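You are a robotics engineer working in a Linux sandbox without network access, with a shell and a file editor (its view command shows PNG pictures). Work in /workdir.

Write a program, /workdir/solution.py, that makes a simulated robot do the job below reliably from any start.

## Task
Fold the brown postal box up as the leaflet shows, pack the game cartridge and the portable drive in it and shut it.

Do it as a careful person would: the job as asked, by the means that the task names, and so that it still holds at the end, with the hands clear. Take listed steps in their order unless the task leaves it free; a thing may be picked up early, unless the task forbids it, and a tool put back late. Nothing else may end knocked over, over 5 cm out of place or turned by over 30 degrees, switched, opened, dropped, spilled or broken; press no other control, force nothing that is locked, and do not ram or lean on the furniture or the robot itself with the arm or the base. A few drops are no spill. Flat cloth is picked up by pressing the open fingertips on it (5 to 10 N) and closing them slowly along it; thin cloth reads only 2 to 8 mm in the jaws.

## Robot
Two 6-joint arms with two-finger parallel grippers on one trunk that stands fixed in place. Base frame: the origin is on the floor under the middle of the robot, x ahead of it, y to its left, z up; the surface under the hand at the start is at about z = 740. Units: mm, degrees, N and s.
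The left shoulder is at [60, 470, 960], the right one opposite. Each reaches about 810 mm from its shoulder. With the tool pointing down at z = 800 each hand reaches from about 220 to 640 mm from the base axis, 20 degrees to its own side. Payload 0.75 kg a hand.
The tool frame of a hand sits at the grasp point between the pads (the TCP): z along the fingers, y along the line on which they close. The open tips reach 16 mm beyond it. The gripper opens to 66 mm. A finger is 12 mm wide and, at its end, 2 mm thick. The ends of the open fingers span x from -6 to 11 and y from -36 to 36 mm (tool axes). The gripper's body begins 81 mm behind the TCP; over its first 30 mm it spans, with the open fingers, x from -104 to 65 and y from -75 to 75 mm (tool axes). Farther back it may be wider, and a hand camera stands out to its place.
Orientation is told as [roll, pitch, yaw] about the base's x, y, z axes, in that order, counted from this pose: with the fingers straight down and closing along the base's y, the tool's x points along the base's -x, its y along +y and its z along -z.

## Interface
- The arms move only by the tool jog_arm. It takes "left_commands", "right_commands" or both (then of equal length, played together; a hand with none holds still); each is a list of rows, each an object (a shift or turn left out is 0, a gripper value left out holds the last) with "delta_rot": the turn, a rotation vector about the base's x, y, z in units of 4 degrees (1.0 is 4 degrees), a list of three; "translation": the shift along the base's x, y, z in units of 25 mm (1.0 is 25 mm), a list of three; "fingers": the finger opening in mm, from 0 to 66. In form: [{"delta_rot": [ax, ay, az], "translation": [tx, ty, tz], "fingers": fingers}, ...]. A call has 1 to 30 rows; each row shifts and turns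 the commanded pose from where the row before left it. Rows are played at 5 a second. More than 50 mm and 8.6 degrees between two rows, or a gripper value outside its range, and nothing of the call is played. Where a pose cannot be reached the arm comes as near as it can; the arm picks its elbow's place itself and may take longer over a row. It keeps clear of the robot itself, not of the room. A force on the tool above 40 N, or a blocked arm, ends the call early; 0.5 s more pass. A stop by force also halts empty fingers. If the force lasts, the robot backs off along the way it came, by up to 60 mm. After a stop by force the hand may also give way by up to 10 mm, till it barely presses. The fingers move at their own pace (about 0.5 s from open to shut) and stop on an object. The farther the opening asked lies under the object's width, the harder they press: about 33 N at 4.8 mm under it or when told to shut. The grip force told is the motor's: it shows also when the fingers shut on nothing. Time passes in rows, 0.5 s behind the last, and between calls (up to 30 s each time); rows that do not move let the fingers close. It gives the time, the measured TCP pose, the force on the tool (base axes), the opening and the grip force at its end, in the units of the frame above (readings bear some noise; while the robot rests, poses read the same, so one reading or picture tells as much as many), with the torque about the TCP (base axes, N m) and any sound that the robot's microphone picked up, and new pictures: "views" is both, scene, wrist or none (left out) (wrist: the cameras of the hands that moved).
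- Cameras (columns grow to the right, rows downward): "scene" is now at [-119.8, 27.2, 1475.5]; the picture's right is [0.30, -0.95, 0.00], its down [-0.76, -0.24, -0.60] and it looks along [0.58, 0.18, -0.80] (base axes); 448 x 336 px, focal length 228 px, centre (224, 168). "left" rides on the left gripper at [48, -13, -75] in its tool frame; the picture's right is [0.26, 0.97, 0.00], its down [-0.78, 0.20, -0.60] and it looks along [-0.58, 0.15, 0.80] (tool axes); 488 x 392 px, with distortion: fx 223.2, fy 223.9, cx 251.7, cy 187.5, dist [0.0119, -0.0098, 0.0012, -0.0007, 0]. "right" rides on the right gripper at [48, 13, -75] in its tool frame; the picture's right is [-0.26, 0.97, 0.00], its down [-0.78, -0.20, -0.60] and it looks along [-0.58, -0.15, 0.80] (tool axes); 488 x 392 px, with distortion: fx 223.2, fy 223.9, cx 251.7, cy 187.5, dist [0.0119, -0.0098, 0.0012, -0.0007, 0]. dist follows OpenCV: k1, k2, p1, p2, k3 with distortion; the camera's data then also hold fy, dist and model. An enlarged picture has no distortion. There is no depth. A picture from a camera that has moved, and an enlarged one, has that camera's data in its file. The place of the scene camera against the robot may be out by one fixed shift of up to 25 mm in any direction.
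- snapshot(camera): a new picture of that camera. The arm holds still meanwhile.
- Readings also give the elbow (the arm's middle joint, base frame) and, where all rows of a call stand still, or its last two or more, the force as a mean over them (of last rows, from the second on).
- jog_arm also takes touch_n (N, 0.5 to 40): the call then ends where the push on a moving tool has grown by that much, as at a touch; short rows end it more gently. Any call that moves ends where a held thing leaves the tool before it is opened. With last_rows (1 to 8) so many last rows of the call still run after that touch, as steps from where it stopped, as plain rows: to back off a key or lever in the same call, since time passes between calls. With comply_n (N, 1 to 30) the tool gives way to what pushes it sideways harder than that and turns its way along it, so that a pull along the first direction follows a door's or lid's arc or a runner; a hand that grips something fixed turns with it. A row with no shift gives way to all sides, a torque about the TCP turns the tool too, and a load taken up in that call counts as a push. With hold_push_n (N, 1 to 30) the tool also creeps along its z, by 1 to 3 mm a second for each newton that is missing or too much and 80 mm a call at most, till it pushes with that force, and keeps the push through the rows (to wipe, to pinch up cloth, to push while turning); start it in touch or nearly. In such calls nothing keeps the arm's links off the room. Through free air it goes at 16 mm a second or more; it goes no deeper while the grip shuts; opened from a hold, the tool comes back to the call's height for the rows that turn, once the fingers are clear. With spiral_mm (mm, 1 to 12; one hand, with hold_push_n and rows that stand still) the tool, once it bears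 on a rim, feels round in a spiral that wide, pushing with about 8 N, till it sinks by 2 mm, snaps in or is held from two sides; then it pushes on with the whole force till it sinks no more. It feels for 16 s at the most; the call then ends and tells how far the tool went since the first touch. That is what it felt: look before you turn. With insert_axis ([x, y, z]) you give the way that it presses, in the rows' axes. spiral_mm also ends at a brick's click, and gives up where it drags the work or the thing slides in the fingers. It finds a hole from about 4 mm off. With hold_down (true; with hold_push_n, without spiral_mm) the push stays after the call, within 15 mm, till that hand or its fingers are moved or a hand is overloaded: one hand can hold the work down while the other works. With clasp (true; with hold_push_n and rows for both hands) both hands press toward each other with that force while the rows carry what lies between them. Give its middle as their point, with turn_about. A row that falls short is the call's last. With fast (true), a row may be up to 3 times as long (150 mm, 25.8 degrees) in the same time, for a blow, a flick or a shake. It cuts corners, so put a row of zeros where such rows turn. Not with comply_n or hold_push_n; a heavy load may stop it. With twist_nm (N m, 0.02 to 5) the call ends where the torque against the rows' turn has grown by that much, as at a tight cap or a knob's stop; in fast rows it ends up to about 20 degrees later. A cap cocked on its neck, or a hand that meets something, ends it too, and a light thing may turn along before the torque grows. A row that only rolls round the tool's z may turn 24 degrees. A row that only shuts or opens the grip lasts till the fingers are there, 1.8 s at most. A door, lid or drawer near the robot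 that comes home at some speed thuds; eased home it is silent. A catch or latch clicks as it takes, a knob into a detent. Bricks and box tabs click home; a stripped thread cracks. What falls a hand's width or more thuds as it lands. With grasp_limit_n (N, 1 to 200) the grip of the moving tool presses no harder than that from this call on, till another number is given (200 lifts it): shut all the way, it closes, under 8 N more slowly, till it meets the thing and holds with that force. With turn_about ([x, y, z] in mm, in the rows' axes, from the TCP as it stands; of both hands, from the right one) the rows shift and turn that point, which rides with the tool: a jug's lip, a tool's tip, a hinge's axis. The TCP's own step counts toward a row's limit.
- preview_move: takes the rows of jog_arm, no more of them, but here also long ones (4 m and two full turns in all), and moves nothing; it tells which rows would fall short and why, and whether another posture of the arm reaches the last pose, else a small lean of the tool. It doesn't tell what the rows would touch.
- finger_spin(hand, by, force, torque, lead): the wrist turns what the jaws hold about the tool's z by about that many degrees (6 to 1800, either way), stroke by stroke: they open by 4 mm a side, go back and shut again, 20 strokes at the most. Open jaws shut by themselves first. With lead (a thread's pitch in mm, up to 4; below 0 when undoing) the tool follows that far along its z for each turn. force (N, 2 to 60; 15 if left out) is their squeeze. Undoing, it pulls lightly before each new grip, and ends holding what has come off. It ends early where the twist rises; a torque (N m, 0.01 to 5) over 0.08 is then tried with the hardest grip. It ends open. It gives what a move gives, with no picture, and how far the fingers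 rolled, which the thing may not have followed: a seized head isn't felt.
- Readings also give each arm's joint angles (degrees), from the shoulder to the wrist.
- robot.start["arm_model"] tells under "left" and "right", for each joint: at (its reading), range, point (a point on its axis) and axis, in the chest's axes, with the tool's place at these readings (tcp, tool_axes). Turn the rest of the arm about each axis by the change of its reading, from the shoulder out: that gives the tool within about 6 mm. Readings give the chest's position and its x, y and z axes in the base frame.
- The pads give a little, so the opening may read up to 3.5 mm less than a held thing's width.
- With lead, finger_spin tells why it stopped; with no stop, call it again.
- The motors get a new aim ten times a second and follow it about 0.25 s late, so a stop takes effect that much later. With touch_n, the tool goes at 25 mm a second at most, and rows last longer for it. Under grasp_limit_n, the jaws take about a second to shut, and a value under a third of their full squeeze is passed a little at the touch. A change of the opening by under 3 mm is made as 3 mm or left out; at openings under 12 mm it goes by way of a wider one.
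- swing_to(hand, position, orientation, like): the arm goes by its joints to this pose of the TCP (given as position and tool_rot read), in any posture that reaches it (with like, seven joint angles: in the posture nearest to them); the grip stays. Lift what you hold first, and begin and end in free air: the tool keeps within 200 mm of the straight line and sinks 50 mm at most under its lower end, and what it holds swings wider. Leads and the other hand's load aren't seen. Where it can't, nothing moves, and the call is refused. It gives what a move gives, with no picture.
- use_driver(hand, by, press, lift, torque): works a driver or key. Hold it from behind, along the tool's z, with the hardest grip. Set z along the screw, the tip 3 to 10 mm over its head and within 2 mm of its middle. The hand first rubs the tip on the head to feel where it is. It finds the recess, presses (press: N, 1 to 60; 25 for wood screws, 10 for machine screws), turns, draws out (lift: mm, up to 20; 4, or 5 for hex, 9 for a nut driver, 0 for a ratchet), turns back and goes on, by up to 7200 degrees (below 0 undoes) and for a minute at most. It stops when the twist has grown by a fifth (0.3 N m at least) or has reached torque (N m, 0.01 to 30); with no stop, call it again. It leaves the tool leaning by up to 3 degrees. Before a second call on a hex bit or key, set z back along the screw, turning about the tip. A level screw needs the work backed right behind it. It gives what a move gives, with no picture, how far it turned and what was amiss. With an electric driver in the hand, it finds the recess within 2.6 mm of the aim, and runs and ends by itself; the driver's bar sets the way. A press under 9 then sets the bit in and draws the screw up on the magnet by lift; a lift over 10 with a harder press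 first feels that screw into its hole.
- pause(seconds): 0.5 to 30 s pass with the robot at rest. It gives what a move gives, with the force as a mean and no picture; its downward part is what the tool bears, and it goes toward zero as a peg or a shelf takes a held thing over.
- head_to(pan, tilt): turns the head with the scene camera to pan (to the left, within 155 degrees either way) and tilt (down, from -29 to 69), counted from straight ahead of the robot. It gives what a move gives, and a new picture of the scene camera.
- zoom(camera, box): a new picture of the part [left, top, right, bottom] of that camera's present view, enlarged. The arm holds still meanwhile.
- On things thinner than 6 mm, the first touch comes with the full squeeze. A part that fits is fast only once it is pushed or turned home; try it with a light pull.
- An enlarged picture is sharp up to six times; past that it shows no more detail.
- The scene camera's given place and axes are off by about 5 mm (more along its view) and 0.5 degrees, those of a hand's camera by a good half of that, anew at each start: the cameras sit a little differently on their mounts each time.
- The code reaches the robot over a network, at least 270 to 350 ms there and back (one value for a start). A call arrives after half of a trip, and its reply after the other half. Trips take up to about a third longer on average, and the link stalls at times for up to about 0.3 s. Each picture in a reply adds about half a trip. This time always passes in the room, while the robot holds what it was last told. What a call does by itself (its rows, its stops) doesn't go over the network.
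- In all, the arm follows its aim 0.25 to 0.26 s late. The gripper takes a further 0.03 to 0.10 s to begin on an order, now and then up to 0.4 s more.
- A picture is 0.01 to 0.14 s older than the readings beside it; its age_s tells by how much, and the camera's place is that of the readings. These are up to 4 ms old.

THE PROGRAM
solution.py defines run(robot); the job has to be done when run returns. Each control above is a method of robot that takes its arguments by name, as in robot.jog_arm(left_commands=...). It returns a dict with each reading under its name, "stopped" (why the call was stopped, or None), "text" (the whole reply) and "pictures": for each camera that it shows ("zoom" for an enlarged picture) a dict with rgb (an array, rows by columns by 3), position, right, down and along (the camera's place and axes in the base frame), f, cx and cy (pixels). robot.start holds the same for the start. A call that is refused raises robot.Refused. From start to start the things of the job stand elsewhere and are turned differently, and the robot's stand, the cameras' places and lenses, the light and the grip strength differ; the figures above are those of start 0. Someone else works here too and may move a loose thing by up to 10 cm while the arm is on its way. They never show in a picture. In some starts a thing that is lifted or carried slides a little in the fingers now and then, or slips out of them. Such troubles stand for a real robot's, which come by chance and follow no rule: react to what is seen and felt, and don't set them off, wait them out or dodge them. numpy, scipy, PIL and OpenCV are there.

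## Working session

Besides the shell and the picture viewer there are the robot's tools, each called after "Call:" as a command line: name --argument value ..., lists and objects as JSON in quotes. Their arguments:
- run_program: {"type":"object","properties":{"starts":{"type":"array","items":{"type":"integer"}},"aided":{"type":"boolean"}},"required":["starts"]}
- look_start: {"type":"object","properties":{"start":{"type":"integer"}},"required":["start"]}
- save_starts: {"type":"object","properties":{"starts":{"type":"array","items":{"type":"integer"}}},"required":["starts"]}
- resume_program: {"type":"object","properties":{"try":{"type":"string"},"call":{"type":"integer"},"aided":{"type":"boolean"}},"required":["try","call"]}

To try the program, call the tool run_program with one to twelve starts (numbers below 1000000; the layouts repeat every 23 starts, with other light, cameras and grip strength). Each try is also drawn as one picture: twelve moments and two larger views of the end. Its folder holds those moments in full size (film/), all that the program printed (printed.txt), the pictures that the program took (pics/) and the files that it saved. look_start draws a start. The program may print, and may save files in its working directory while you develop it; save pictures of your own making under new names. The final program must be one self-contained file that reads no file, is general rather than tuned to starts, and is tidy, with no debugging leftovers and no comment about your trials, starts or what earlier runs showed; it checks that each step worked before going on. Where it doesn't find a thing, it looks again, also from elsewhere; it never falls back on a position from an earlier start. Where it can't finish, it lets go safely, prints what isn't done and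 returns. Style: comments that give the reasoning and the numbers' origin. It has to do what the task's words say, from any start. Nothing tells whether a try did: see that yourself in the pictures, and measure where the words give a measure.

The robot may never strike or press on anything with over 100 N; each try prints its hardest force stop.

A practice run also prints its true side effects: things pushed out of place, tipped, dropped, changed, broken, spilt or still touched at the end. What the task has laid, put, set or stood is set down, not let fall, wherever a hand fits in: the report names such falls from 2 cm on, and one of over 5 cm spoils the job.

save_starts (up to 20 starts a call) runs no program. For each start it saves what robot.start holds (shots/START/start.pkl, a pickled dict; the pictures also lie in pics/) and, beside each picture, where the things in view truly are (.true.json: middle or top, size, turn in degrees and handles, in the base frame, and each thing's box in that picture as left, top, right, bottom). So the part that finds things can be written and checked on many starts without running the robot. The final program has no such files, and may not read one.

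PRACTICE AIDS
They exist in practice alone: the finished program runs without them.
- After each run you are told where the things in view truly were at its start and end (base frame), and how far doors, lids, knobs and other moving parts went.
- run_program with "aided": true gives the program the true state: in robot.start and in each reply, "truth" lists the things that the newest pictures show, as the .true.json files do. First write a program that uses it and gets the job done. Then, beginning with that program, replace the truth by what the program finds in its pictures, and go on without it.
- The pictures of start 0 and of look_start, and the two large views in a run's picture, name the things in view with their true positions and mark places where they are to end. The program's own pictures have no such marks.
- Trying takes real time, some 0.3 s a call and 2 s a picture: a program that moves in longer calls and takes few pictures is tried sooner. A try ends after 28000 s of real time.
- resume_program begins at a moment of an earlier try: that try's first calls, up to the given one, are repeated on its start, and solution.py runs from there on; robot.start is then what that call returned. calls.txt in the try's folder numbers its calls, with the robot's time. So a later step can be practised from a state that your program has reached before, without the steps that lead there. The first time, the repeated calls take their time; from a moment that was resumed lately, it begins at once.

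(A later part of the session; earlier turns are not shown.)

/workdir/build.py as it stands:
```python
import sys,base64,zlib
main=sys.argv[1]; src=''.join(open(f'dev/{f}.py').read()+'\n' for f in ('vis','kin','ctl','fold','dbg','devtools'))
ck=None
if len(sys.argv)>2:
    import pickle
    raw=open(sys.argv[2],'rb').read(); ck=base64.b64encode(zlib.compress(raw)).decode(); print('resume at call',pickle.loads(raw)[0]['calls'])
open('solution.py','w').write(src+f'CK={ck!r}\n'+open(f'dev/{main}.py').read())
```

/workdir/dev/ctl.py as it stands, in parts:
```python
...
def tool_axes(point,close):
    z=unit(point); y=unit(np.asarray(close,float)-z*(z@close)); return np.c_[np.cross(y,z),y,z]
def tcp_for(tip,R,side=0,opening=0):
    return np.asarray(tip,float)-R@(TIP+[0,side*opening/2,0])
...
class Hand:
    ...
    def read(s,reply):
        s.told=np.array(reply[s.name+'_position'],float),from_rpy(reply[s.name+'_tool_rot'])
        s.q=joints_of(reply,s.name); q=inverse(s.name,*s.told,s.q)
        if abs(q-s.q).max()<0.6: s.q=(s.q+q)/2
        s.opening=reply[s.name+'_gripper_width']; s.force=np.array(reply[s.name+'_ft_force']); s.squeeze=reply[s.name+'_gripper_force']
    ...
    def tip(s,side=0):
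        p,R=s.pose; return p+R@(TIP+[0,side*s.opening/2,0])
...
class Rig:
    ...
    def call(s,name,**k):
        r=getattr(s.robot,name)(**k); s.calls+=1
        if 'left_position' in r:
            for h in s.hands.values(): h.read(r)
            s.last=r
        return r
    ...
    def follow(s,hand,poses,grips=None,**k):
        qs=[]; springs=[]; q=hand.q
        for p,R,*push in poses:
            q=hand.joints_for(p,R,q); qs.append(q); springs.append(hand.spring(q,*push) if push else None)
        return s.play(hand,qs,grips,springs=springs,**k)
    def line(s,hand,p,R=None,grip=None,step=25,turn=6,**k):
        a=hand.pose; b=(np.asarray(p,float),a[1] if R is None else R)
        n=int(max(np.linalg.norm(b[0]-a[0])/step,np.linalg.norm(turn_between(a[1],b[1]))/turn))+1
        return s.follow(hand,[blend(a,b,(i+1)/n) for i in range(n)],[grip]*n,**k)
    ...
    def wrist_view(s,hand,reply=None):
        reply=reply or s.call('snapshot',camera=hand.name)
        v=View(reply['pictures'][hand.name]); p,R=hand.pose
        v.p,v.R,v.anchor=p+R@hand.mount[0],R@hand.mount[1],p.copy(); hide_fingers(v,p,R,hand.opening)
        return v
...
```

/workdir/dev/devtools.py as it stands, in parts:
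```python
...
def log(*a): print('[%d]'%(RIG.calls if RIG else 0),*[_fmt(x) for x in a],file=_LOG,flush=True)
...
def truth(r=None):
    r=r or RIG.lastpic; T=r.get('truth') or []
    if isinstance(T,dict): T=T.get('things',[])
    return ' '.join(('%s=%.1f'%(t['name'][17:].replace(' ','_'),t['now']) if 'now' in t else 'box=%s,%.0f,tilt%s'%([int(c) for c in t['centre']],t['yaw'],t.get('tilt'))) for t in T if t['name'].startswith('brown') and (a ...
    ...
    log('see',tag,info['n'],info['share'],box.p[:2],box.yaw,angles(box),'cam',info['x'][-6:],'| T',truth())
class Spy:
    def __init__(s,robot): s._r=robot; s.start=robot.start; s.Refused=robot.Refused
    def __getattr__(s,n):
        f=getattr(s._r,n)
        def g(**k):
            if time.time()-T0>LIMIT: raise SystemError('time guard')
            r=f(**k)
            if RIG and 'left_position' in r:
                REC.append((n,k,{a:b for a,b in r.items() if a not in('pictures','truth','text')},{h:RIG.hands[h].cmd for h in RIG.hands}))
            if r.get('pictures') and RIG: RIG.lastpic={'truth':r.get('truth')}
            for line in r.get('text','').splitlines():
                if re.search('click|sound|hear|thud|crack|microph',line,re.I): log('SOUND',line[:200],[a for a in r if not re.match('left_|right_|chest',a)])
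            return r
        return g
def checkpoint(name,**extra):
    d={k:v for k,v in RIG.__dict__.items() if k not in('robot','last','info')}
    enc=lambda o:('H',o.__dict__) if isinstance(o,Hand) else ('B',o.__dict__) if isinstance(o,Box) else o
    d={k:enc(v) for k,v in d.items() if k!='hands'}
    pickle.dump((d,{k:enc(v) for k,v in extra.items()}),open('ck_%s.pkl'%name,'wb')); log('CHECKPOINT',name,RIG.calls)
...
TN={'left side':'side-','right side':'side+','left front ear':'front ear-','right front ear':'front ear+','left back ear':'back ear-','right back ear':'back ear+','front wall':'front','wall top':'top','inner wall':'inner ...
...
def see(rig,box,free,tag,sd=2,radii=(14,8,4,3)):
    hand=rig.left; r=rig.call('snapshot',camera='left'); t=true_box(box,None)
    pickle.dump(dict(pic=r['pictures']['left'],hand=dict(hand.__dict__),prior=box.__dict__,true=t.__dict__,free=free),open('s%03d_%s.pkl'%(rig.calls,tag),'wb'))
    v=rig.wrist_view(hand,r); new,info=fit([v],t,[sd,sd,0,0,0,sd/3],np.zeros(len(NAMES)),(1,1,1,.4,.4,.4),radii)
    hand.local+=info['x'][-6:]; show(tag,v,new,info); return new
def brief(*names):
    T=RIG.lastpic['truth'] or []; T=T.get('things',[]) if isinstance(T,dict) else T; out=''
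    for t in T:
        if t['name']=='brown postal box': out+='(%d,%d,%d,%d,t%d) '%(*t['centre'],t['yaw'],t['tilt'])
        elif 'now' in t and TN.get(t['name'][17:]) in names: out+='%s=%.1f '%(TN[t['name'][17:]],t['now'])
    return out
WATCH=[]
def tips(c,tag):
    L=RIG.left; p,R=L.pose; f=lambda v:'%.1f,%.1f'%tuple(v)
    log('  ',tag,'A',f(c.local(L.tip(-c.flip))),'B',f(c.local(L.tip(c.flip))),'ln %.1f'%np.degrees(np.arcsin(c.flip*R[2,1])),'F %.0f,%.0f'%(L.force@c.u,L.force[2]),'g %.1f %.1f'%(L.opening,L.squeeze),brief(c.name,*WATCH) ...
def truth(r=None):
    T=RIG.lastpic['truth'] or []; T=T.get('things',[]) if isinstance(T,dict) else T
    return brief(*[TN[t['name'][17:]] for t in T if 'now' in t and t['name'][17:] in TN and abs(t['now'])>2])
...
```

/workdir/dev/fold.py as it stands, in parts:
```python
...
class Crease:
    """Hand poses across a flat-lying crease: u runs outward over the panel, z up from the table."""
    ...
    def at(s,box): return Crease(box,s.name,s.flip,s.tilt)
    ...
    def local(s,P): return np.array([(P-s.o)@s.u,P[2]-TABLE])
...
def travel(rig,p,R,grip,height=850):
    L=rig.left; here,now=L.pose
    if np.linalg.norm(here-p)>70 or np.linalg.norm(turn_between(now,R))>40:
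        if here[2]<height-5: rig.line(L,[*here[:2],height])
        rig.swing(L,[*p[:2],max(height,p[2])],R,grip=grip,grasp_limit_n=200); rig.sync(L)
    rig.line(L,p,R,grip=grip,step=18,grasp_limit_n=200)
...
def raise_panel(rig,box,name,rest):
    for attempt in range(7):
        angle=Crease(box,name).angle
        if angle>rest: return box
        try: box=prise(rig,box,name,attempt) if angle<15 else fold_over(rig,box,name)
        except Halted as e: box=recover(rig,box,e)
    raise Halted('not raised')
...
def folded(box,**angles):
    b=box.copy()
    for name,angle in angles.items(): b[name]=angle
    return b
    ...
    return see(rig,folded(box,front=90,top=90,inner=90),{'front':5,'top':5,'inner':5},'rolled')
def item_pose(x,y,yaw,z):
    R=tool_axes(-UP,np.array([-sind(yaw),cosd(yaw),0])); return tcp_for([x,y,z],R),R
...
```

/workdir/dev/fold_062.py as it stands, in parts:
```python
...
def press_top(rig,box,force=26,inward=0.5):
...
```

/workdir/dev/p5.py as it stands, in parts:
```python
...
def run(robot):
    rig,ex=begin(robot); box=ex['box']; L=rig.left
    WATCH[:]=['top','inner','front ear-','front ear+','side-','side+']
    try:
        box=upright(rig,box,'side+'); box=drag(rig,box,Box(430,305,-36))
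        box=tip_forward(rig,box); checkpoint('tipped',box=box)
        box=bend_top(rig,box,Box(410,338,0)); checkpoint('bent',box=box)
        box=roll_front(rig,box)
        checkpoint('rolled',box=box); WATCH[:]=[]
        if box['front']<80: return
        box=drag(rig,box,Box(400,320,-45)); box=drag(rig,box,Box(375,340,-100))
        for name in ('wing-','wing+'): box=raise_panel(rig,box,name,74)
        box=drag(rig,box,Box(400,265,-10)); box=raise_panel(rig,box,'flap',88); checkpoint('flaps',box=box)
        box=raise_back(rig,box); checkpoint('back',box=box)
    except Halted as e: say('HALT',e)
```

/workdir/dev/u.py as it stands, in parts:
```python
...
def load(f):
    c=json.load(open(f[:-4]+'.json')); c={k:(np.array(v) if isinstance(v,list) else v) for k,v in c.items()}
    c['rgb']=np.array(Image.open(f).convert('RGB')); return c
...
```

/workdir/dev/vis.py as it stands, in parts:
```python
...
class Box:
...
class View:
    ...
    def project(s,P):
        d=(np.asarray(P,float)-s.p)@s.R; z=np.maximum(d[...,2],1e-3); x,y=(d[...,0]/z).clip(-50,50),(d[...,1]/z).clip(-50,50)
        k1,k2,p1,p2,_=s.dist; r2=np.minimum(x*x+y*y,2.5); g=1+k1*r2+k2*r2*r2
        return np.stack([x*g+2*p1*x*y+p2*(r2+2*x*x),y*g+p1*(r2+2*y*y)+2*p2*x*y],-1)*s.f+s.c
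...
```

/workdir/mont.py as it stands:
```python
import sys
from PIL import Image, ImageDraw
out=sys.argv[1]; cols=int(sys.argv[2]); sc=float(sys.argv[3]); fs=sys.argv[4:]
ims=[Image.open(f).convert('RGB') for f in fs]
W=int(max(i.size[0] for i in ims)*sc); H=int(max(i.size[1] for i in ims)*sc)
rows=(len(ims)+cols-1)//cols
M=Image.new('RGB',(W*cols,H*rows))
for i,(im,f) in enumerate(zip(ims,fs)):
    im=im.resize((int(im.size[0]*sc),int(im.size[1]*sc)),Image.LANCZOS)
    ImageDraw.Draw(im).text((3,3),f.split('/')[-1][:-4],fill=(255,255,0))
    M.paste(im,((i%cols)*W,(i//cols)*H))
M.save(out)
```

```bash
cd /workdir && d=$(ls -d runs/06* | tail -1) && echo $d && sed -n '/CHECKPOINT bent/,$p' $d/log.txt | sed -e 's/[a-z]* ear.=[0-9.-]* //g' | cut -c1-220
```

```text
runs/064_start16
[199] CHECKPOINT bent 199
[203] see pushed 70 0.38 [410. 373.] -0.0 | T (410,373,741,0,t0) top=16.0 front=51.8 side-=85.1 side+=84.6 
[205] see pushed 128 0.86 [411.  380.3] -0.1 | T (411,380,741,0,t0) inner=4.1 top=22.0 front=71.4 side+=84.6 side-=85.1 
[206]    lean A -36.8,75.7 B 6.9,74.0 ln -2.2 F 5,5 g 43.7 0.1 (412,380,746,0,t4) inner=11.2 top=47.9 front=91.1 side+=84.4 side-=84.9 
[207]    level A -38.9,47.0 B 5.6,47.2 ln 0.3 F -1,8 g 44.5 0.9 (410,379,741,0,t0) top=82.5 inner=13.3 front=89.9 side+=88.2 side-=88.2 
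[208]    roll A -32.7,29.2 B 2.2,29.4 ln 0.2 F -1,9 g 34.9 1.0 (409,378,741,0,t0) top=98.4 inner=26.6 front=90.6 side+=90.6 side-=90.6 
[209]    down A -31.0,5.4 B 4.6,8.4 ln 4.9 F 1,7 g 35.7 3.1 (409,377,741,0,t0) inner=48.2 front=90.6 top=97.9 side+=90.6 side-=90.6 
[210]    in A -19.8,4.4 B 1.9,6.3 ln 4.9 F -3,3 g 21.8 9.7 (409,380,742,0,t0) inner=80.2 front=88.6 top=84.7 side+=89.8 side-=89.9 
[211]    in A -7.4,4.8 B 1.8,5.6 ln 4.7 F -5,5 g 9.2 10.9 (409,380,741,0,t0) front=90.3 inner=109.6 top=70.5 side+=88.6 side-=88.9 
[212]    squeeze A -6.6,4.7 B 2.2,5.5 ln 5.0 F 1,3 g 8.8 27.2 (409,379,742,0,t0) front=90.4 inner=109.3 top=70.9 side+=88.6 side-=88.9 
[215] see rolled 121 0.73 [410.2 377.9] -0.1 | T (410,378,742,0,t0) top=70.0 inner=108.1 front=89.7 side+=88.5 side-=88.9 
[215] CHECKPOINT rolled 215
[215] drag side- 1 1 15
[219] see wall 116 0.91 [409.7 377.8] 0.0 | T (410,378,742,0,t0) side-=88.9 top=70.0 inner=108.1 front=89.7 side+=88.5 
[225] see dragged 154 0.88 [399.8 323.4] -44.9 | T (401,323,742,-45,t0) side-=88.9 top=69.9 inner=107.6 front=89.7 side+=88.5 
[225] drag side- 1 1 15
[227] see wall 109 0.92 [400.7 322.5] -44.9 | T (401,323,742,-45,t0) side-=88.9 top=69.9 inner=107.6 front=89.7 side+=88.5 
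[233] see dragged 100 0.91 [376.5 342.7] -99.7 | T (377,342,742,-100,t0) side-=89.6 top=70.0 inner=106.8 front=89.6 side+=88.4 
[238] see above 64 1.00 [378.1 342.6] -99.6 | T (377,342,742,-100,t0) side-=89.6 inner=106.8 side+=88.4 top=70.0 front=89.6 
[241]    down A -5.7,1.5 B 45.4,-1.4 ln -3.2 F -2,18 g 51.2 0.0 
[242]    close A -2.0,1.3 B 44.1,-1.5 ln -3.4 F 3,17 g 46.2 4.1 
[243]    lift A -3.9,2.0 B 25.8,23.8 ln 36.1 F 12,30 g 37.0 11.1 
[246] see prised 61 0.98 [382.2 314.4] -92.5 | T (382,313,742,-93,t0) wing-=18.1 side-=89.4 inner=105.6 top=70.1 side+=88.3 front=89.5 
[246] RES wing- S 14 tilt 0 HELD 45 46.2>37.0/11.1 rest 18.1
[246] wing- over flip 1 tilt -12 ease 14.96
[248] see again 69 1.00 [382.4 313.3] -92.8 | T (382,313,742,-93,t0) wing-=18.1 side-=89.4 side+=88.3 inner=105.6 top=70.1 front=89.5 
[251]    press A -24.5,3.0 B 41.2,3.9 ln 0.8 F 1,8 g 65.7 0.3 
[253]    lean 44 43.6 A -23.4,3.6 B 12.4,33.2 ln 39.4 F 9,21 g 46.6 5.1 
[256] see folded 64 0.98 [381.8 310.2] -92.2 | T (381,309,742,-92,t0) wing-=42.8 side-=85.7 side+=85.2 inner=62.6 front=52.3 top=52.7 
[256] wing- over flip 1 tilt -12 ease 14.56
[259]    press A -27.0,2.5 B 38.9,3.3 ln 0.7 F -0,11 g 65.9 0.1 
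[261]    lean 58 37.0 A -24.8,2.8 B 0.6,23.5 ln 39.2 F 9,20 g 32.8 0.0 
[262]    shut 25.1 A -27.0,2.5 B -9.5,17.0 ln 39.4 F 10,22 g 22.7 0.1 
[263]    shut 6.0 A -26.7,2.7 B -19.1,9.0 ln 39.4 F 10,23 g 9.9 15.8 
[266] see folded 24 0.96 [381.1 307.6] -91.8 | T (380,307,742,-92,t0) wing-=93.6 side-=85.6 side+=85.0 inner=62.4 front=52.0 top=52.7 
[271] see above 70 0.96 [380.2 307.2] -92.2 | T (380,307,742,-92,t0) wing-=93.6 side+=85.0 side-=85.6 inner=62.4 front=52.0 top=52.7 
[274]    down A -5.2,1.6 B 45.9,-1.3 ln -3.2 F -5,20 g 51.2 0.1 
[275]    close A -2.4,1.6 B 41.6,-1.1 ln -3.5 F 8,13 g 44.1 3.6 
[276]    lift A -6.7,3.6 B 23.1,25.4 ln 35.8 F 11,29 g 37.4 12.3 
[279] see prised 77 0.97 [390.7 335.3] -99.6 | T (391,337,742,-99,t0) wing+=18.4 side+=84.8 wing-=93.6 side-=85.5 inner=62.2 front=51.9 top=52.7 
[279] RES wing+ S 14 tilt 0 HELD 45 44.1>37.4/12.3 rest 18.3
[279] wing+ over flip -1 tilt 0 ease 11.05
[282]    press A -22.3,1.9 B 43.6,2.6 ln 0.6 F 2,12 g 65.9 0.5 
[284]    lean 42 43.3 A -23.2,4.0 B 11.1,32.2 ln 39.3 F 6,21 g 44.5 4.5 
[287] see folded 89 0.87 [392.8 342.6] -101.0 | T (393,344,742,-101,t0) wing+=39.9 wing-=93.5 side+=84.8 side-=85.5 inner=62.2 front=51.8 top=52.7 
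[287] wing+ over flip -1 tilt 0 ease 11.89
[290]    press A -25.1,2.0 B 40.8,3.1 ln 0.9 F -2,11 g 65.9 0.3 
[292]    lean 58 35.7 A -26.6,3.6 B -2.8,23.1 ln 39.1 F 5,17 g 30.9 0.0 
[293]    shut 23.8 A -26.9,3.7 B -10.5,17.1 ln 39.1 F 7,19 g 21.2 0.1 
[294]    shut 6.0 A -25.2,4.0 B -18.1,9.9 ln 39.4 F 5,20 g 9.2 16.3 
[297] see folded 120 0.93 [392.  348.5] -101.3 | T (392,349,742,-101,t0) wing+=89.2 wing-=93.5 side+=84.7 side-=85.5 inner=62.2 front=51.8 top=52.7 
[297] drag side- 1 1 15
[302] see wall 106 0.51 [392.3 349.7] -100.9 | T (392,349,742,-101,t0) side-=85.5 inner=62.2 top=52.7 front=51.8 wing-=93.5 side+=84.7 wing+=89.2 
[308] see dragged 101 0.62 [397.1 264.8] -10.1 | T (398,265,742,-10,t0) side-=85.8 inner=62.0 top=52.6 front=51.7 wing-=93.5 side+=84.7 wing+=89.2 
[313] see above 76 0.99 [398.3 264.9] -10.1 | T (398,265,742,-10,t0) wing+=89.2 wing-=93.5 side+=84.7 side-=85.8 inner=62.0 front=51.7 
[316]    down A -4.6,2.3 B 45.5,-1.1 ln -3.9 F -1,21 g 50.2 0.0 
[317]    close A 1.4,2.1 B 41.2,-0.5 ln -3.7 F 4,14 g 39.9 6.3 
[318]    lift A -6.3,2.9 B 21.7,26.9 ln 40.5 F 10,33 g 37.0 12.6 
[321] see prised 73 0.97 [417.  255.4] -5.0 | T (417,254,742,-5,t0) flap=21.0 wing+=89.1 wing-=93.5 side+=84.6 side-=85.5 inner=62.0 
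[321] RES flap S 14 tilt 0 HELD 45 39.9>37.0/12.6 rest 21.0
[321] flap over flip 1 tilt 0 ease 24.70
[324]    press A -24.2,2.0 B 41.7,2.6 ln 0.5 F -1,11 g 65.9 0.1 
[326]    lean 48 41.1 A -25.8,3.1 B 0.9,26.7 ln 41.4 F 8,18 g 35.7 0.0 
[329] see folded 79 0.82 [421.1 251.8] -3.9 | T (421,251,742,-4,t0) flap=55.1 wing+=89.1 wing-=93.5 side+=84.6 side-=85.5 inner=62.0 front=51.4 
[329] flap over flip 1 tilt 0 ease 24.28
[332]    press A -32.4,1.9 B 33.5,2.2 ln 0.2 F -2,11 g 65.9 0.1 
[334]    lean 58 40.1 A -33.3,2.5 B -7.8,25.6 ln 42.2 F 8,20 g 34.4 0.0 
[335]    shut 26.3 A -33.3,2.4 B -15.4,18.6 ln 42.0 F 9,22 g 24.1 0.1 
[336]    shut 6.0 A -32.4,2.7 B -26.0,8.5 ln 42.1 F 9,24 g 8.6 18.8 
[339] see folded 28 0.82 [420.7 247.9] -3.9 | T (421,248,742,-4,t0) flap=97.1 wing+=89.1 wing-=93.5 side+=84.5 side-=85.4 inner=62.0 front=51.4 
[339] CHECKPOINT flaps 339
[339] back 29.47 1
[344] see back 126 0.55 [421.1 248.9] -3.8 | T (421,248,742,-4,t0) inner=62.0 top=52.6 front=51.4 side+=84.5 side-=85.4 wing+=89.1 wing-=93.5 flap=97.1 
[347]   held 1.90
[348]   tipped 1.90 [-6.7 -1.8  3.7] (430,391,800,-4,t16) inner=59.1 top=51.6 front=47.3 side+=84.4 side-=85.4 wing+=89.1 wing-=93.5 flap=96.8 
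[352] see backed 182 0.71 [423.1 285. ] -4.0 | T (423,285,742,-4,t0) inner=49.6 top=43.2 front=34.4 side+=84.4 side-=85.3 wing+=89.1 
[352] CHECKPOINT back 352
```

```bash
cd /workdir && ls runs/064_start16/pics | tr '\n' ' ' | cut -c1-1500; python3 - <<'E'
import pickle,numpy as np,cv2
for n in ('s215_rolled','s219_wall'):
    d=pickle.load(open(f'runs/064_start16/{n}.pkl','rb')); im=np.array(d['pic']['rgb'])
    cv2.imwrite(f'/tmp/{n}.png',(255*(im/255)**0.7).astype(np.uint8)[...,::-1])
E
python3 mont.py /tmp/m.png 2 1.5 /tmp/s215_rolled.png /tmp/s219_wall.png $(ls runs/064_start16/pics/*zoom*.png | head -1)
```

```text
186_left.json 186_left.png 194_left.json 194_left.png 200_left.json 200_left.png 206_left.json 206_left.png 212_left.json 212_left.png 216_scene.json 216_scene.png 217_scene.json 217_scene.png 218_scene.json 218_scene.png 222_left.json 222_left.png 228_left.json 228_left.png 232_scene.json 232_scene.png 233_scene.json 233_scene.png 234_scene.json 234_scene.png 238_left.json 238_left.png 242_left.json 242_left.png 245_left.json 245_left.png 246_scene.json 246_scene.png 247_scene.json 247_scene.png 248_scene.json 248_scene.png 249_scene.json 249_scene.png 250_left.json 250_left.png 250_scene.json 250_scene.png 251_left.json 251_left.png 251_scene.json 251_scene.png 252_left.json 252_left.png 252_scene.json 252_scene.png 253_zoom.json 253_zoom.png 255_left.json 255_left.png 259_left.json 259_left.png 265_left.json 265_left.png 267_left.json 267_left.png 274_left.json 274_left.png 279_left.json 279_left.png 288_left.json 288_left.png 290_left.json 290_left.png 298_left.json 298_left.png 309_left.json 309_left.png 315_left.json 315_left.png 323_left.json 323_left.png 332_left.json 332_left.png 342_left.json 342_left.png 348_left.json 348_left.png 354_left.json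 354_left.png 359_left.json 359_left.png 368_left.json 368_left.png 376_left.json 376_left.png 387_left.json 387_left.png 392_left.json 392_left.png 396_scene.json 396_scene.png 400_left.json 400_left.png 
```

View /tmp/m.png

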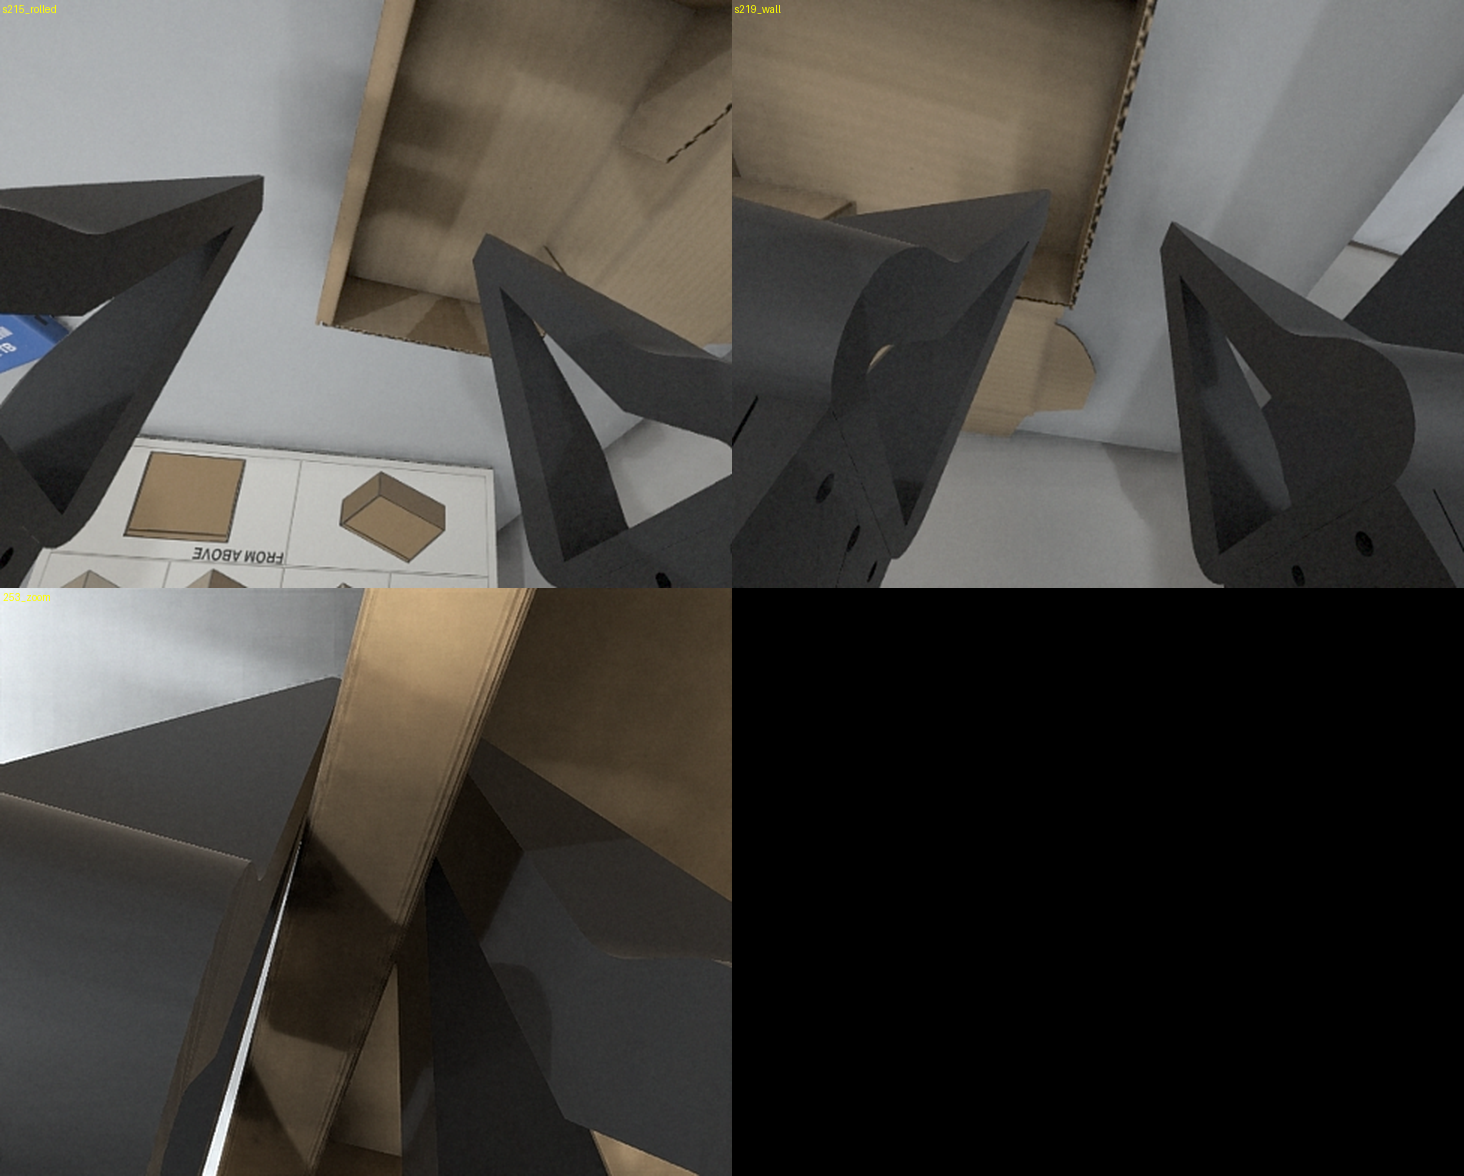

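```bash
cd /workdir && python3 - <<'E'
s=open('dev/fold.py').read()
b=s.index('def item_pose')
new='''def press_top(rig,box,forces=(6,12,18,24,28),u=-4.5):
    L=rig.left
    def pose(box,flip,z,press=None):
        c=Crease(box,'front'); R=tool_axes(-UP,c.a*flip); P=c.o+c.u*u+UP*z
        return (tcp_for(P,R),R) if press is None else (tcp_for(P,R),R,-UP*press,P)
    ease,flip=max((L.ease([pose(box,f,z) for z in (90,45)]),f) for f in (1,-1)); c=Crease(box,'front')
    travel(rig,*pose(box,flip,85),60); box=see(rig,box,{'front':5,'top':5,'inner':5},'press'); c=c.at(box)
    rig.line(L,*pose(box,flip,60),step=9)
    rig.follow(L,[pose(box,flip,z) for z in (56,53)],learn=False)
    for f in forces:
        rig.follow(L,[pose(box,flip,52,f)]*4,learn=False,views='scene'); log('   press',f,c.local(L.tip()),L.force,brief('front',*WATCH))
    rig.follow(L,[pose(box,flip,52,f) for f in (15,5)]+[pose(box,flip,z) for z in (55,62,75,90)],learn=False)
    return see(rig,box,{'front':5,'top':5,'inner':5},'pressed')
def peek(rig,box):
    L=rig.left; R=tool_axes(-UP-0.2*box.R[:,1],box.R[:,0]); R=R if R[:,0]@box.R[:,1]>0 else R*[-1,-1,1]
    travel(rig,tcp_for(box.at('base',(47,-15,62)),R),R,66); v=rig.wrist_view(L); u,w=v.project(box.at('base',(47,-55,5)))
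    rig.call('zoom',camera='left',box=[int(u-50),int(w-40),int(u+50),int(w+40)]); log('peek',truth())
'''
open('dev/fold.py','w').write(s[:b]+new+s[b:])
s=open('dev/p5.py').read()
a=s.index("        checkpoint('rolled'"); b=s.index("    except Halted")
s=s[:a]+'''        checkpoint('rolled',box=box); peek(rig,box)
        box=press_top(rig,box); peek(rig,box)
'''+s[b:]
open('dev/p5.py','w').write(s)
E
python3 build.py p5 runs/052_start16/ck_ears.pkl
```

```text
resume at call 150
```

Call:
resume_program --try "runs/052_start16" --call 150 --aided true

```text
start 16: the program ran to its end; ended at 493 s after 89 calls; force stops 0; side effects: none; picture: runs/065_start16/film.png
truly, at the start (base frame, mm): brown postal box middle [317.0, 251.0, 741.0], turned -84.0 degrees; game cartridge middle [335.0, 34.0, 748.0], turned -109.0 degrees; brown postal box inside top [319.0, 251.0, 743.0], turned -84.0 degrees; portable drive middle [608.0, 94.0, 748.0], turned 127.0 degrees; brown postal box left side middle [306.0, 361.0, 741.0], turned to 0.0 degrees (shut 90.0, open 0.0); brown postal box left back ear middle [394.0, 369.0, 741.0], turned to 0.0 degrees (shut 90.0, open 0.0); left lock ring middle [439.0, -820.0, 774.0], turned -90.0 degrees; new stick module middle [439.0, -820.0, 775.0], turned -89.0 degrees; brown postal box left front ear middle [217.0, 352.0, 741.0], turned to -0.0 degrees (shut 90.0, open 0.0); brown postal box left lid wing middle [481.0, 367.0, 741.0], turned to 0.0 degrees (shut 90.0, open 0.0); gamepad faceplate middle [445.0, -840.0, 776.0], turned -90.0 degrees; modular gamepad shell middle [428.0, -840.0, 761.0], turned -90.0 degrees; right lock ring middle [439.0, -860.0, 774.0], turned -90.0 degrees; right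 stick module middle [439.0, -860.0, 775.0], turned -91.0 degrees; brown postal box back wall middle [405.0, 259.0, 741.0], turned to -0.0 degrees (shut 90.0, open 0.0); brown postal box front wall middle [229.0, 242.0, 741.0], turned to -0.0 degrees (shut 90.0, open 0.0)
truly, at the end (base frame, mm): brown postal box middle [409.0, 379.0, 741.0], turned 0.0 degrees; game cartridge middle [335.0, 34.0, 748.0], turned -109.0 degrees; brown postal box inside top [409.0, 381.0, 743.0], turned 0.0 degrees; portable drive middle [608.0, 94.0, 748.0], turned 127.0 degrees; brown postal box right side middle [497.0, 379.0, 766.0], turned to 88.4 degrees (shut 90.0, open 0.0); brown postal box right front ear middle [467.0, 318.0, 766.0], turned to 89.6 degrees (shut 90.0, open 0.0); brown postal box wall top middle [409.0, 318.0, 791.0], turned to 70.3 degrees (shut 90.0, open 0.0); brown postal box inner wall middle [409.0, 322.0, 768.0], turned to 107.1 degrees (shut 90.0, open 0.0); brown postal box front wall middle [409.0, 315.0, 766.0], turned to 89.6 degrees (shut 90.0, open 0.0); brown postal box back wall middle [409.0, 467.0, 741.0], turned to -0.0 degrees (shut 90.0, open 0.0); brown postal box left back ear middle [349.0, 441.0, 766.0], turned to 87.8 degrees (shut 90.0, open 0.0); brown postal box left side middle [322.0, 379.0, 766.0], turned to 88.4 degrees (shut 90.0, open 0.0); brown postal box lid middle [409.0, 550.0, 742.0], turned to 0.0 degrees (shut 90.0, open 0.0); brown postal box right lid wing middle [509.0, 553.0, 742.0], turned to 0.4 degrees (shut 90.0, open 0.0); brown postal box left lid wing middle [310.0, 553.0, 742.0], turned to 0.1 degrees (shut 90.0, open 0.0); brown postal box lid flap middle [410.0, 629.0, 742.0], turned to 0.0 degrees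 (shut 90.0, open 0.0)
truly, parts that move: brown postal box left side turns from 90 (shut) to 0 (open) degrees: 0 at the start, 0 to 90.6 on the way, 88.4 at the end; brown postal box left back ear turns from 90 (shut) to 0 (open) degrees: 0 at the start, 0 to 87.8 on the way, 87.8 at the end; brown postal box left front ear turns from 90 (shut) to 0 (open) degrees: -0 at the start, -0 to 91.8 on the way, 88.1 at the end; brown postal box left lid wing turns from 90 (shut) to 0 (open) degrees: 0 at the start, 0 to 0.1 on the way, 0.1 at the end; brown postal box back wall turns from 90 (shut) to 0 (open) degrees: -0 at the start, -0.9 to 4.1 on the way, -0 at the end; brown postal box front wall turns from 90 (shut) to 0 (open) degrees: -0 at the start, -0 to 91 on the way, 89.6 at the end; brown postal box right front ear turns from 90 (shut) to 0 (open) degrees: 89.4 at the start, 88.1 to 92.1 on the way, 89.6 at the end; brown postal box right side turns from 90 (shut) to 0 (open) degrees: 78.9 at the start, 78.9 to 90.6 on the way, 88.4 at the end
```

```bash
cd /workdir && d=$(ls -d runs/06* | tail -1) && echo $d && sed -n '/ down A/,$p' $d/log.txt | sed -e 's/[a-z]* ear.=[0-9.-]* //g' | cut -c1-220; python3 mont.py /tmp/m.png 2 1.4 $(ls $d/pics/*zoom*.png | tail -2)
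```

```text
runs/065_start16
[209]    down A -29.4,6.7 B 4.4,9.8 ln 5.2 F 4,6 g 34.0 3.5 (410,377,741,0,t0) inner=50.9 front=90.6 top=97.9 side+=90.6 side-=90.6 
[210]    in A -21.5,4.9 B 1.9,6.9 ln 4.9 F -4,5 g 23.5 8.5 (409,380,741,0,t0) inner=75.1 front=88.7 top=88.0 side+=89.0 side-=89.1 
[211]    in A -7.2,6.1 B 1.8,6.9 ln 5.0 F -3,7 g 9.0 13.8 (409,380,741,0,t0) inner=108.1 front=90.4 top=72.1 side+=88.4 side-=88.4 
[212]    squeeze A -7.0,6.1 B 1.8,6.9 ln 5.0 F -2,7 g 8.8 26.9 (410,379,741,0,t0) inner=108.0 front=90.4 top=72.2 side+=88.4 side-=88.4 
[215] see rolled 167 0.87 [410.  378.5] 0.2 | T (410,379,742,0,t0) top=70.0 inner=108.1 front=89.7 side+=88.5 side-=88.5 
[215] CHECKPOINT rolled 215
[220] peek (410,379,742,0,t0) side+=88.5 top=70.0 inner=108.1 front=89.7 side-=88.5 
[225] see press 182 0.75 [410.8 379.5] 0.1 | T (410,379,742,0,t0) top=70.0 inner=108.1 front=89.7 side-=88.5 side+=88.5 
[228]    press 6 [-4.9 52. ] [-2.4  0.4  9.5] (410,379,741,0,t0) top=70.1 inner=108.0 front=89.7 side+=88.5 side-=88.5 
[229]    press 12 [-4.8 51.9] [-0.5  0.  15.5] (410,379,741,0,t0) top=70.2 inner=107.7 front=89.7 side+=88.4 side-=88.5 
[230]    press 18 [-5.  51.9] [ 3.  -0.6 22. ] (410,379,741,0,t0) top=70.5 inner=107.3 front=89.7 side+=88.4 side-=88.4 
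[231]    press 24 [-4.8 51.9] [-1.1  1.1 26.1] (409,379,741,0,t0) top=70.6 inner=107.1 front=89.6 side+=88.4 side-=88.4 
[232]    press 28 [-5.1 51.9] [ 2.9 -1.5 28.5] (409,379,741,0,t0) top=70.7 inner=106.9 front=89.6 side+=88.4 side-=88.4 
[234] see pressed 181 0.76 [410.2 379.8] 0.1 | T (409,379,741,0,t0) top=70.3 inner=107.1 front=89.6 side+=88.4 side-=88.4 
[239] peek (409,379,741,0,t0) side+=88.4 top=70.3 inner=107.1 front=89.6 side-=88.4 
```

View /tmp/m.png

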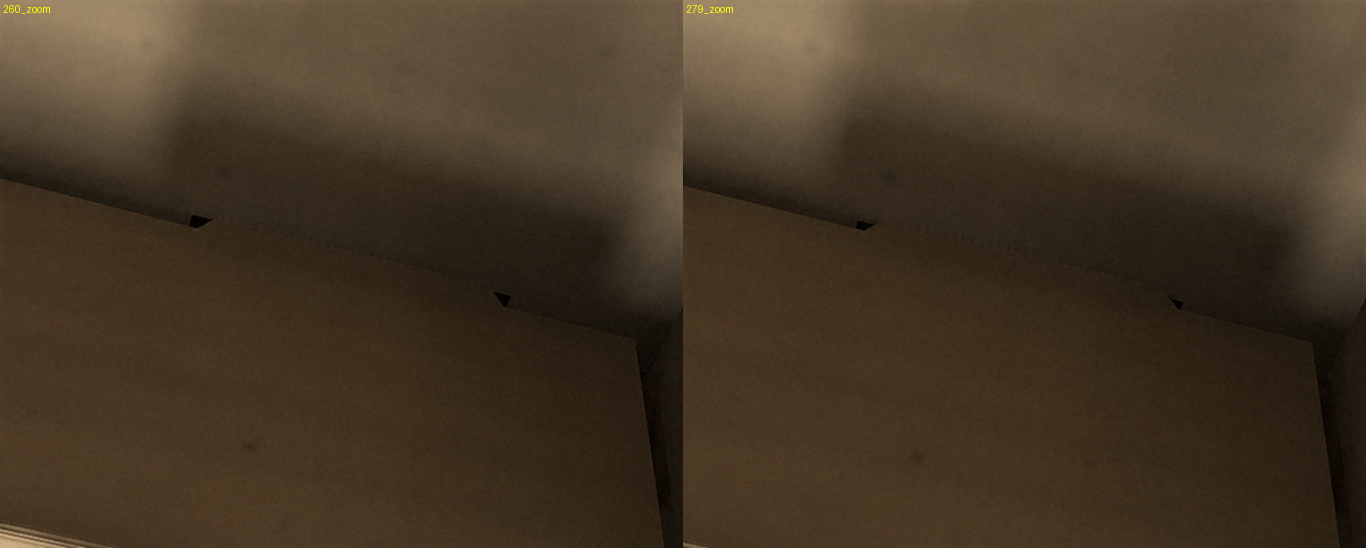

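```bash
cd /workdir && python3 - <<'E'
s=open('dev/devtools.py').read()
s=s.replace("""                if re.search('click|sound|hear|thud|crack|microph',line,re.I): log('SOUND',line[:200],[a for a in r if not re.match('left_|right_|chest',a)])
""","""                if not re.match(r'(left|right)_|chest|time:|head pan|stopped',line) and re.sub(r'[-0-9.]+','',line)[:50] not in SEEN:
                    log('TEXT',line[:250],[a for a in r if not re.match('left_|right_|chest',a)])
                    if not re.search('click|sound|hear|thud|crack|microph',line,re.I): SEEN.add(re.sub(r'[-0-9.]+','',line)[:50])
""").replace("class Spy:","SEEN=set()\nclass Spy:")
open('dev/devtools.py','w').write(s)
s=open('dev/p5.py').read()
a=s.index("        checkpoint('rolled'"); b=s.index("    except Halted")
s=s[:a]+'''        checkpoint('rolled',box=box)
        c=Crease(box,'front',1 if L.pose[1][:,1]@Crease(box,'front').u>0 else -1)
        def mid(z,lean=0,f=0,g=10): return c.pose(-3.3-g/2,z,lean,g,f,0,0.5)
        def note(tag):
            T={TN.get(t['name'][17:]):t.get('now') for t in rig.lastpic['truth']}
            try:
                b=folded(Box(0,0,0),front=T['front'],top=T['top'],inner=T['inner']); P=b.at('inner',(0,-166.3,0))-b.p
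                tips(c,tag+' tab y %.2f z %.2f'%(P[1],P[2]))
            except Exception: tips(c,tag)
        for z in (70,40,10): rig.line(L,*mid(z,g=30)[:2],grip=30,step=9)
        for lim in (3,5,7,10,14):
            rig.follow(L,[mid(10)]*5,[0]*5,learn=False,views='scene',grasp_limit_n=lim); note('lim %d'%lim)
        for lim in (14,27,14,10,7,5,3,1):
            rig.follow(L,[mid(8,0,8)]*4,[0]*4,learn=False,views='scene',grasp_limit_n=lim); note('down lim %d'%lim)
        rig.follow(L,[mid(10,g=24)]*4,[24]*4,learn=False,views='scene',grasp_limit_n=200); note('open')
        for z in (25,40):
            rig.follow(L,[mid(z,g=24)]*4,[24]*4,learn=False,grasp_limit_n=200)
            for lim in (7,14,40):
                rig.follow(L,[mid(z)]*4,[0]*4,learn=False,views='scene',grasp_limit_n=lim); note('z %d lim %d'%(z,lim))
            rig.follow(L,[mid(z-2,0,f) for f in (6,12,18,22,22)],[0]*5,learn=False,views='scene'); note('z %d down'%z)
            for lean in (-12,12,0):
                rig.follow(L,[mid(z-2,lean*t,12) for t in (0.3,0.6,1,1)],[0]*4,learn=False,views='scene'); note('lean %d'%lean)
            rig.follow(L,[mid(z,g=24)]*4,[24]*4,learn=False,views='scene',grasp_limit_n=200); note('open')
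        rig.line(L,*mid(90,g=24)[:2]); peek(rig,box)
'''+s[b:]
open('dev/p5.py','w').write(s)
E
python3 build.py p5 runs/052_start16/ck_ears.pkl
```

```text
resume at call 150
```

Call:
resume_program --try "runs/052_start16" --call 150 --aided true

```text
start 16: the program ran to its end; ended at 536 s after 107 calls; force stops 0; side effects: none; picture: runs/066_start16/film.png
truly, at the start (base frame, mm): brown postal box middle [317.0, 251.0, 741.0], turned -84.0 degrees; game cartridge middle [335.0, 34.0, 748.0], turned -109.0 degrees; brown postal box inside top [319.0, 251.0, 743.0], turned -84.0 degrees; portable drive middle [608.0, 94.0, 748.0], turned 127.0 degrees; brown postal box left side middle [306.0, 361.0, 741.0], turned to 0.0 degrees (shut 90.0, open 0.0); brown postal box left back ear middle [394.0, 369.0, 741.0], turned to 0.0 degrees (shut 90.0, open 0.0); left lock ring middle [439.0, -820.0, 774.0], turned -90.0 degrees; new stick module middle [439.0, -820.0, 775.0], turned -89.0 degrees; brown postal box left front ear middle [217.0, 352.0, 741.0], turned to -0.0 degrees (shut 90.0, open 0.0); brown postal box left lid wing middle [481.0, 367.0, 741.0], turned to 0.0 degrees (shut 90.0, open 0.0); gamepad faceplate middle [445.0, -840.0, 776.0], turned -90.0 degrees; modular gamepad shell middle [428.0, -840.0, 761.0], turned -90.0 degrees; right lock ring middle [439.0, -860.0, 774.0], turned -90.0 degrees; right stick module middle [439.0, -860.0, 775.0], turned -91.0 degrees; brown postal box back wall middle [405.0, 259.0, 741.0], turned to -0.0 degrees (shut 90.0, open 0.0); brown postal box front wall middle [229.0, 242.0, 741.0], turned to -0.0 degrees (shut 90.0, open 0.0)
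truly, at the end (base frame, mm): brown postal box middle [406.0, 379.0, 742.0], turned -1.0 degrees; game cartridge middle [335.0, 34.0, 748.0], turned -109.0 degrees; brown postal box inside top [406.0, 381.0, 743.0], turned -1.0 degrees; portable drive middle [608.0, 94.0, 748.0], turned 127.0 degrees; brown postal box right side middle [493.0, 378.0, 766.0], turned to 88.9 degrees (shut 90.0, open 0.0); brown postal box right front ear middle [463.0, 317.0, 766.0], turned to 89.6 degrees (shut 90.0, open 0.0); brown postal box wall top middle [405.0, 318.0, 790.0], turned to 81.1 degrees (shut 90.0, open 0.0); brown postal box inner wall middle [405.0, 322.0, 767.0], turned to 98.0 degrees (shut 90.0, open 0.0); brown postal box front wall middle [405.0, 315.0, 766.0], turned to 89.5 degrees (shut 90.0, open 0.0); brown postal box back wall middle [407.0, 467.0, 742.0], turned to -0.1 degrees (shut 90.0, open 0.0); brown postal box left back ear middle [347.0, 442.0, 766.0], turned to 87.8 degrees (shut 90.0, open 0.0); brown postal box left side middle [319.0, 380.0, 766.0], turned to 88.9 degrees (shut 90.0, open 0.0); brown postal box lid middle [409.0, 550.0, 742.0], turned to -0.0 degrees (shut 90.0, open 0.0); brown postal box right lid wing middle [508.0, 552.0, 742.0], turned to 0.3 degrees (shut 90.0, open 0.0); brown postal box left lid wing middle [309.0, 554.0, 742.0], turned to 0.1 degrees (shut 90.0, open 0.0); brown postal box lid flap middle [410.0, 629.0, 742.0], turned to 0.1 degrees (shut 90.0, open 0.0)
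truly, parts that move: brown postal box left side turns from 90 (shut) to 0 (open) degrees: 0 at the start, 0 to 90.5 on the way, 88.9 at the end; brown postal box left back ear turns from 90 (shut) to 0 (open) degrees: 0 at the start, 0 to 87.8 on the way, 87.8 at the end; brown postal box left front ear turns from 90 (shut) to 0 (open) degrees: -0 at the start, -0 to 90 on the way, 88.1 at the end; brown postal box left lid wing turns from 90 (shut) to 0 (open) degrees: 0 at the start, 0 to 0.1 on the way, 0.1 at the end; brown postal box back wall turns from 90 (shut) to 0 (open) degrees: -0 at the start, -0.9 to 3.8 on the way, -0.1 at the end; brown postal box front wall turns from 90 (shut) to 0 (open) degrees: -0 at the start, -0 to 91 on the way, 89.5 at the end; brown postal box right front ear turns from 90 (shut) to 0 (open) degrees: 89.4 at the start, 88.1 to 90.3 on the way, 89.6 at the end; brown postal box right side turns from 90 (shut) to 0 (open) degrees: 78.9 at the start, 78.9 to 90.5 on the way, 88.9 at the end
```

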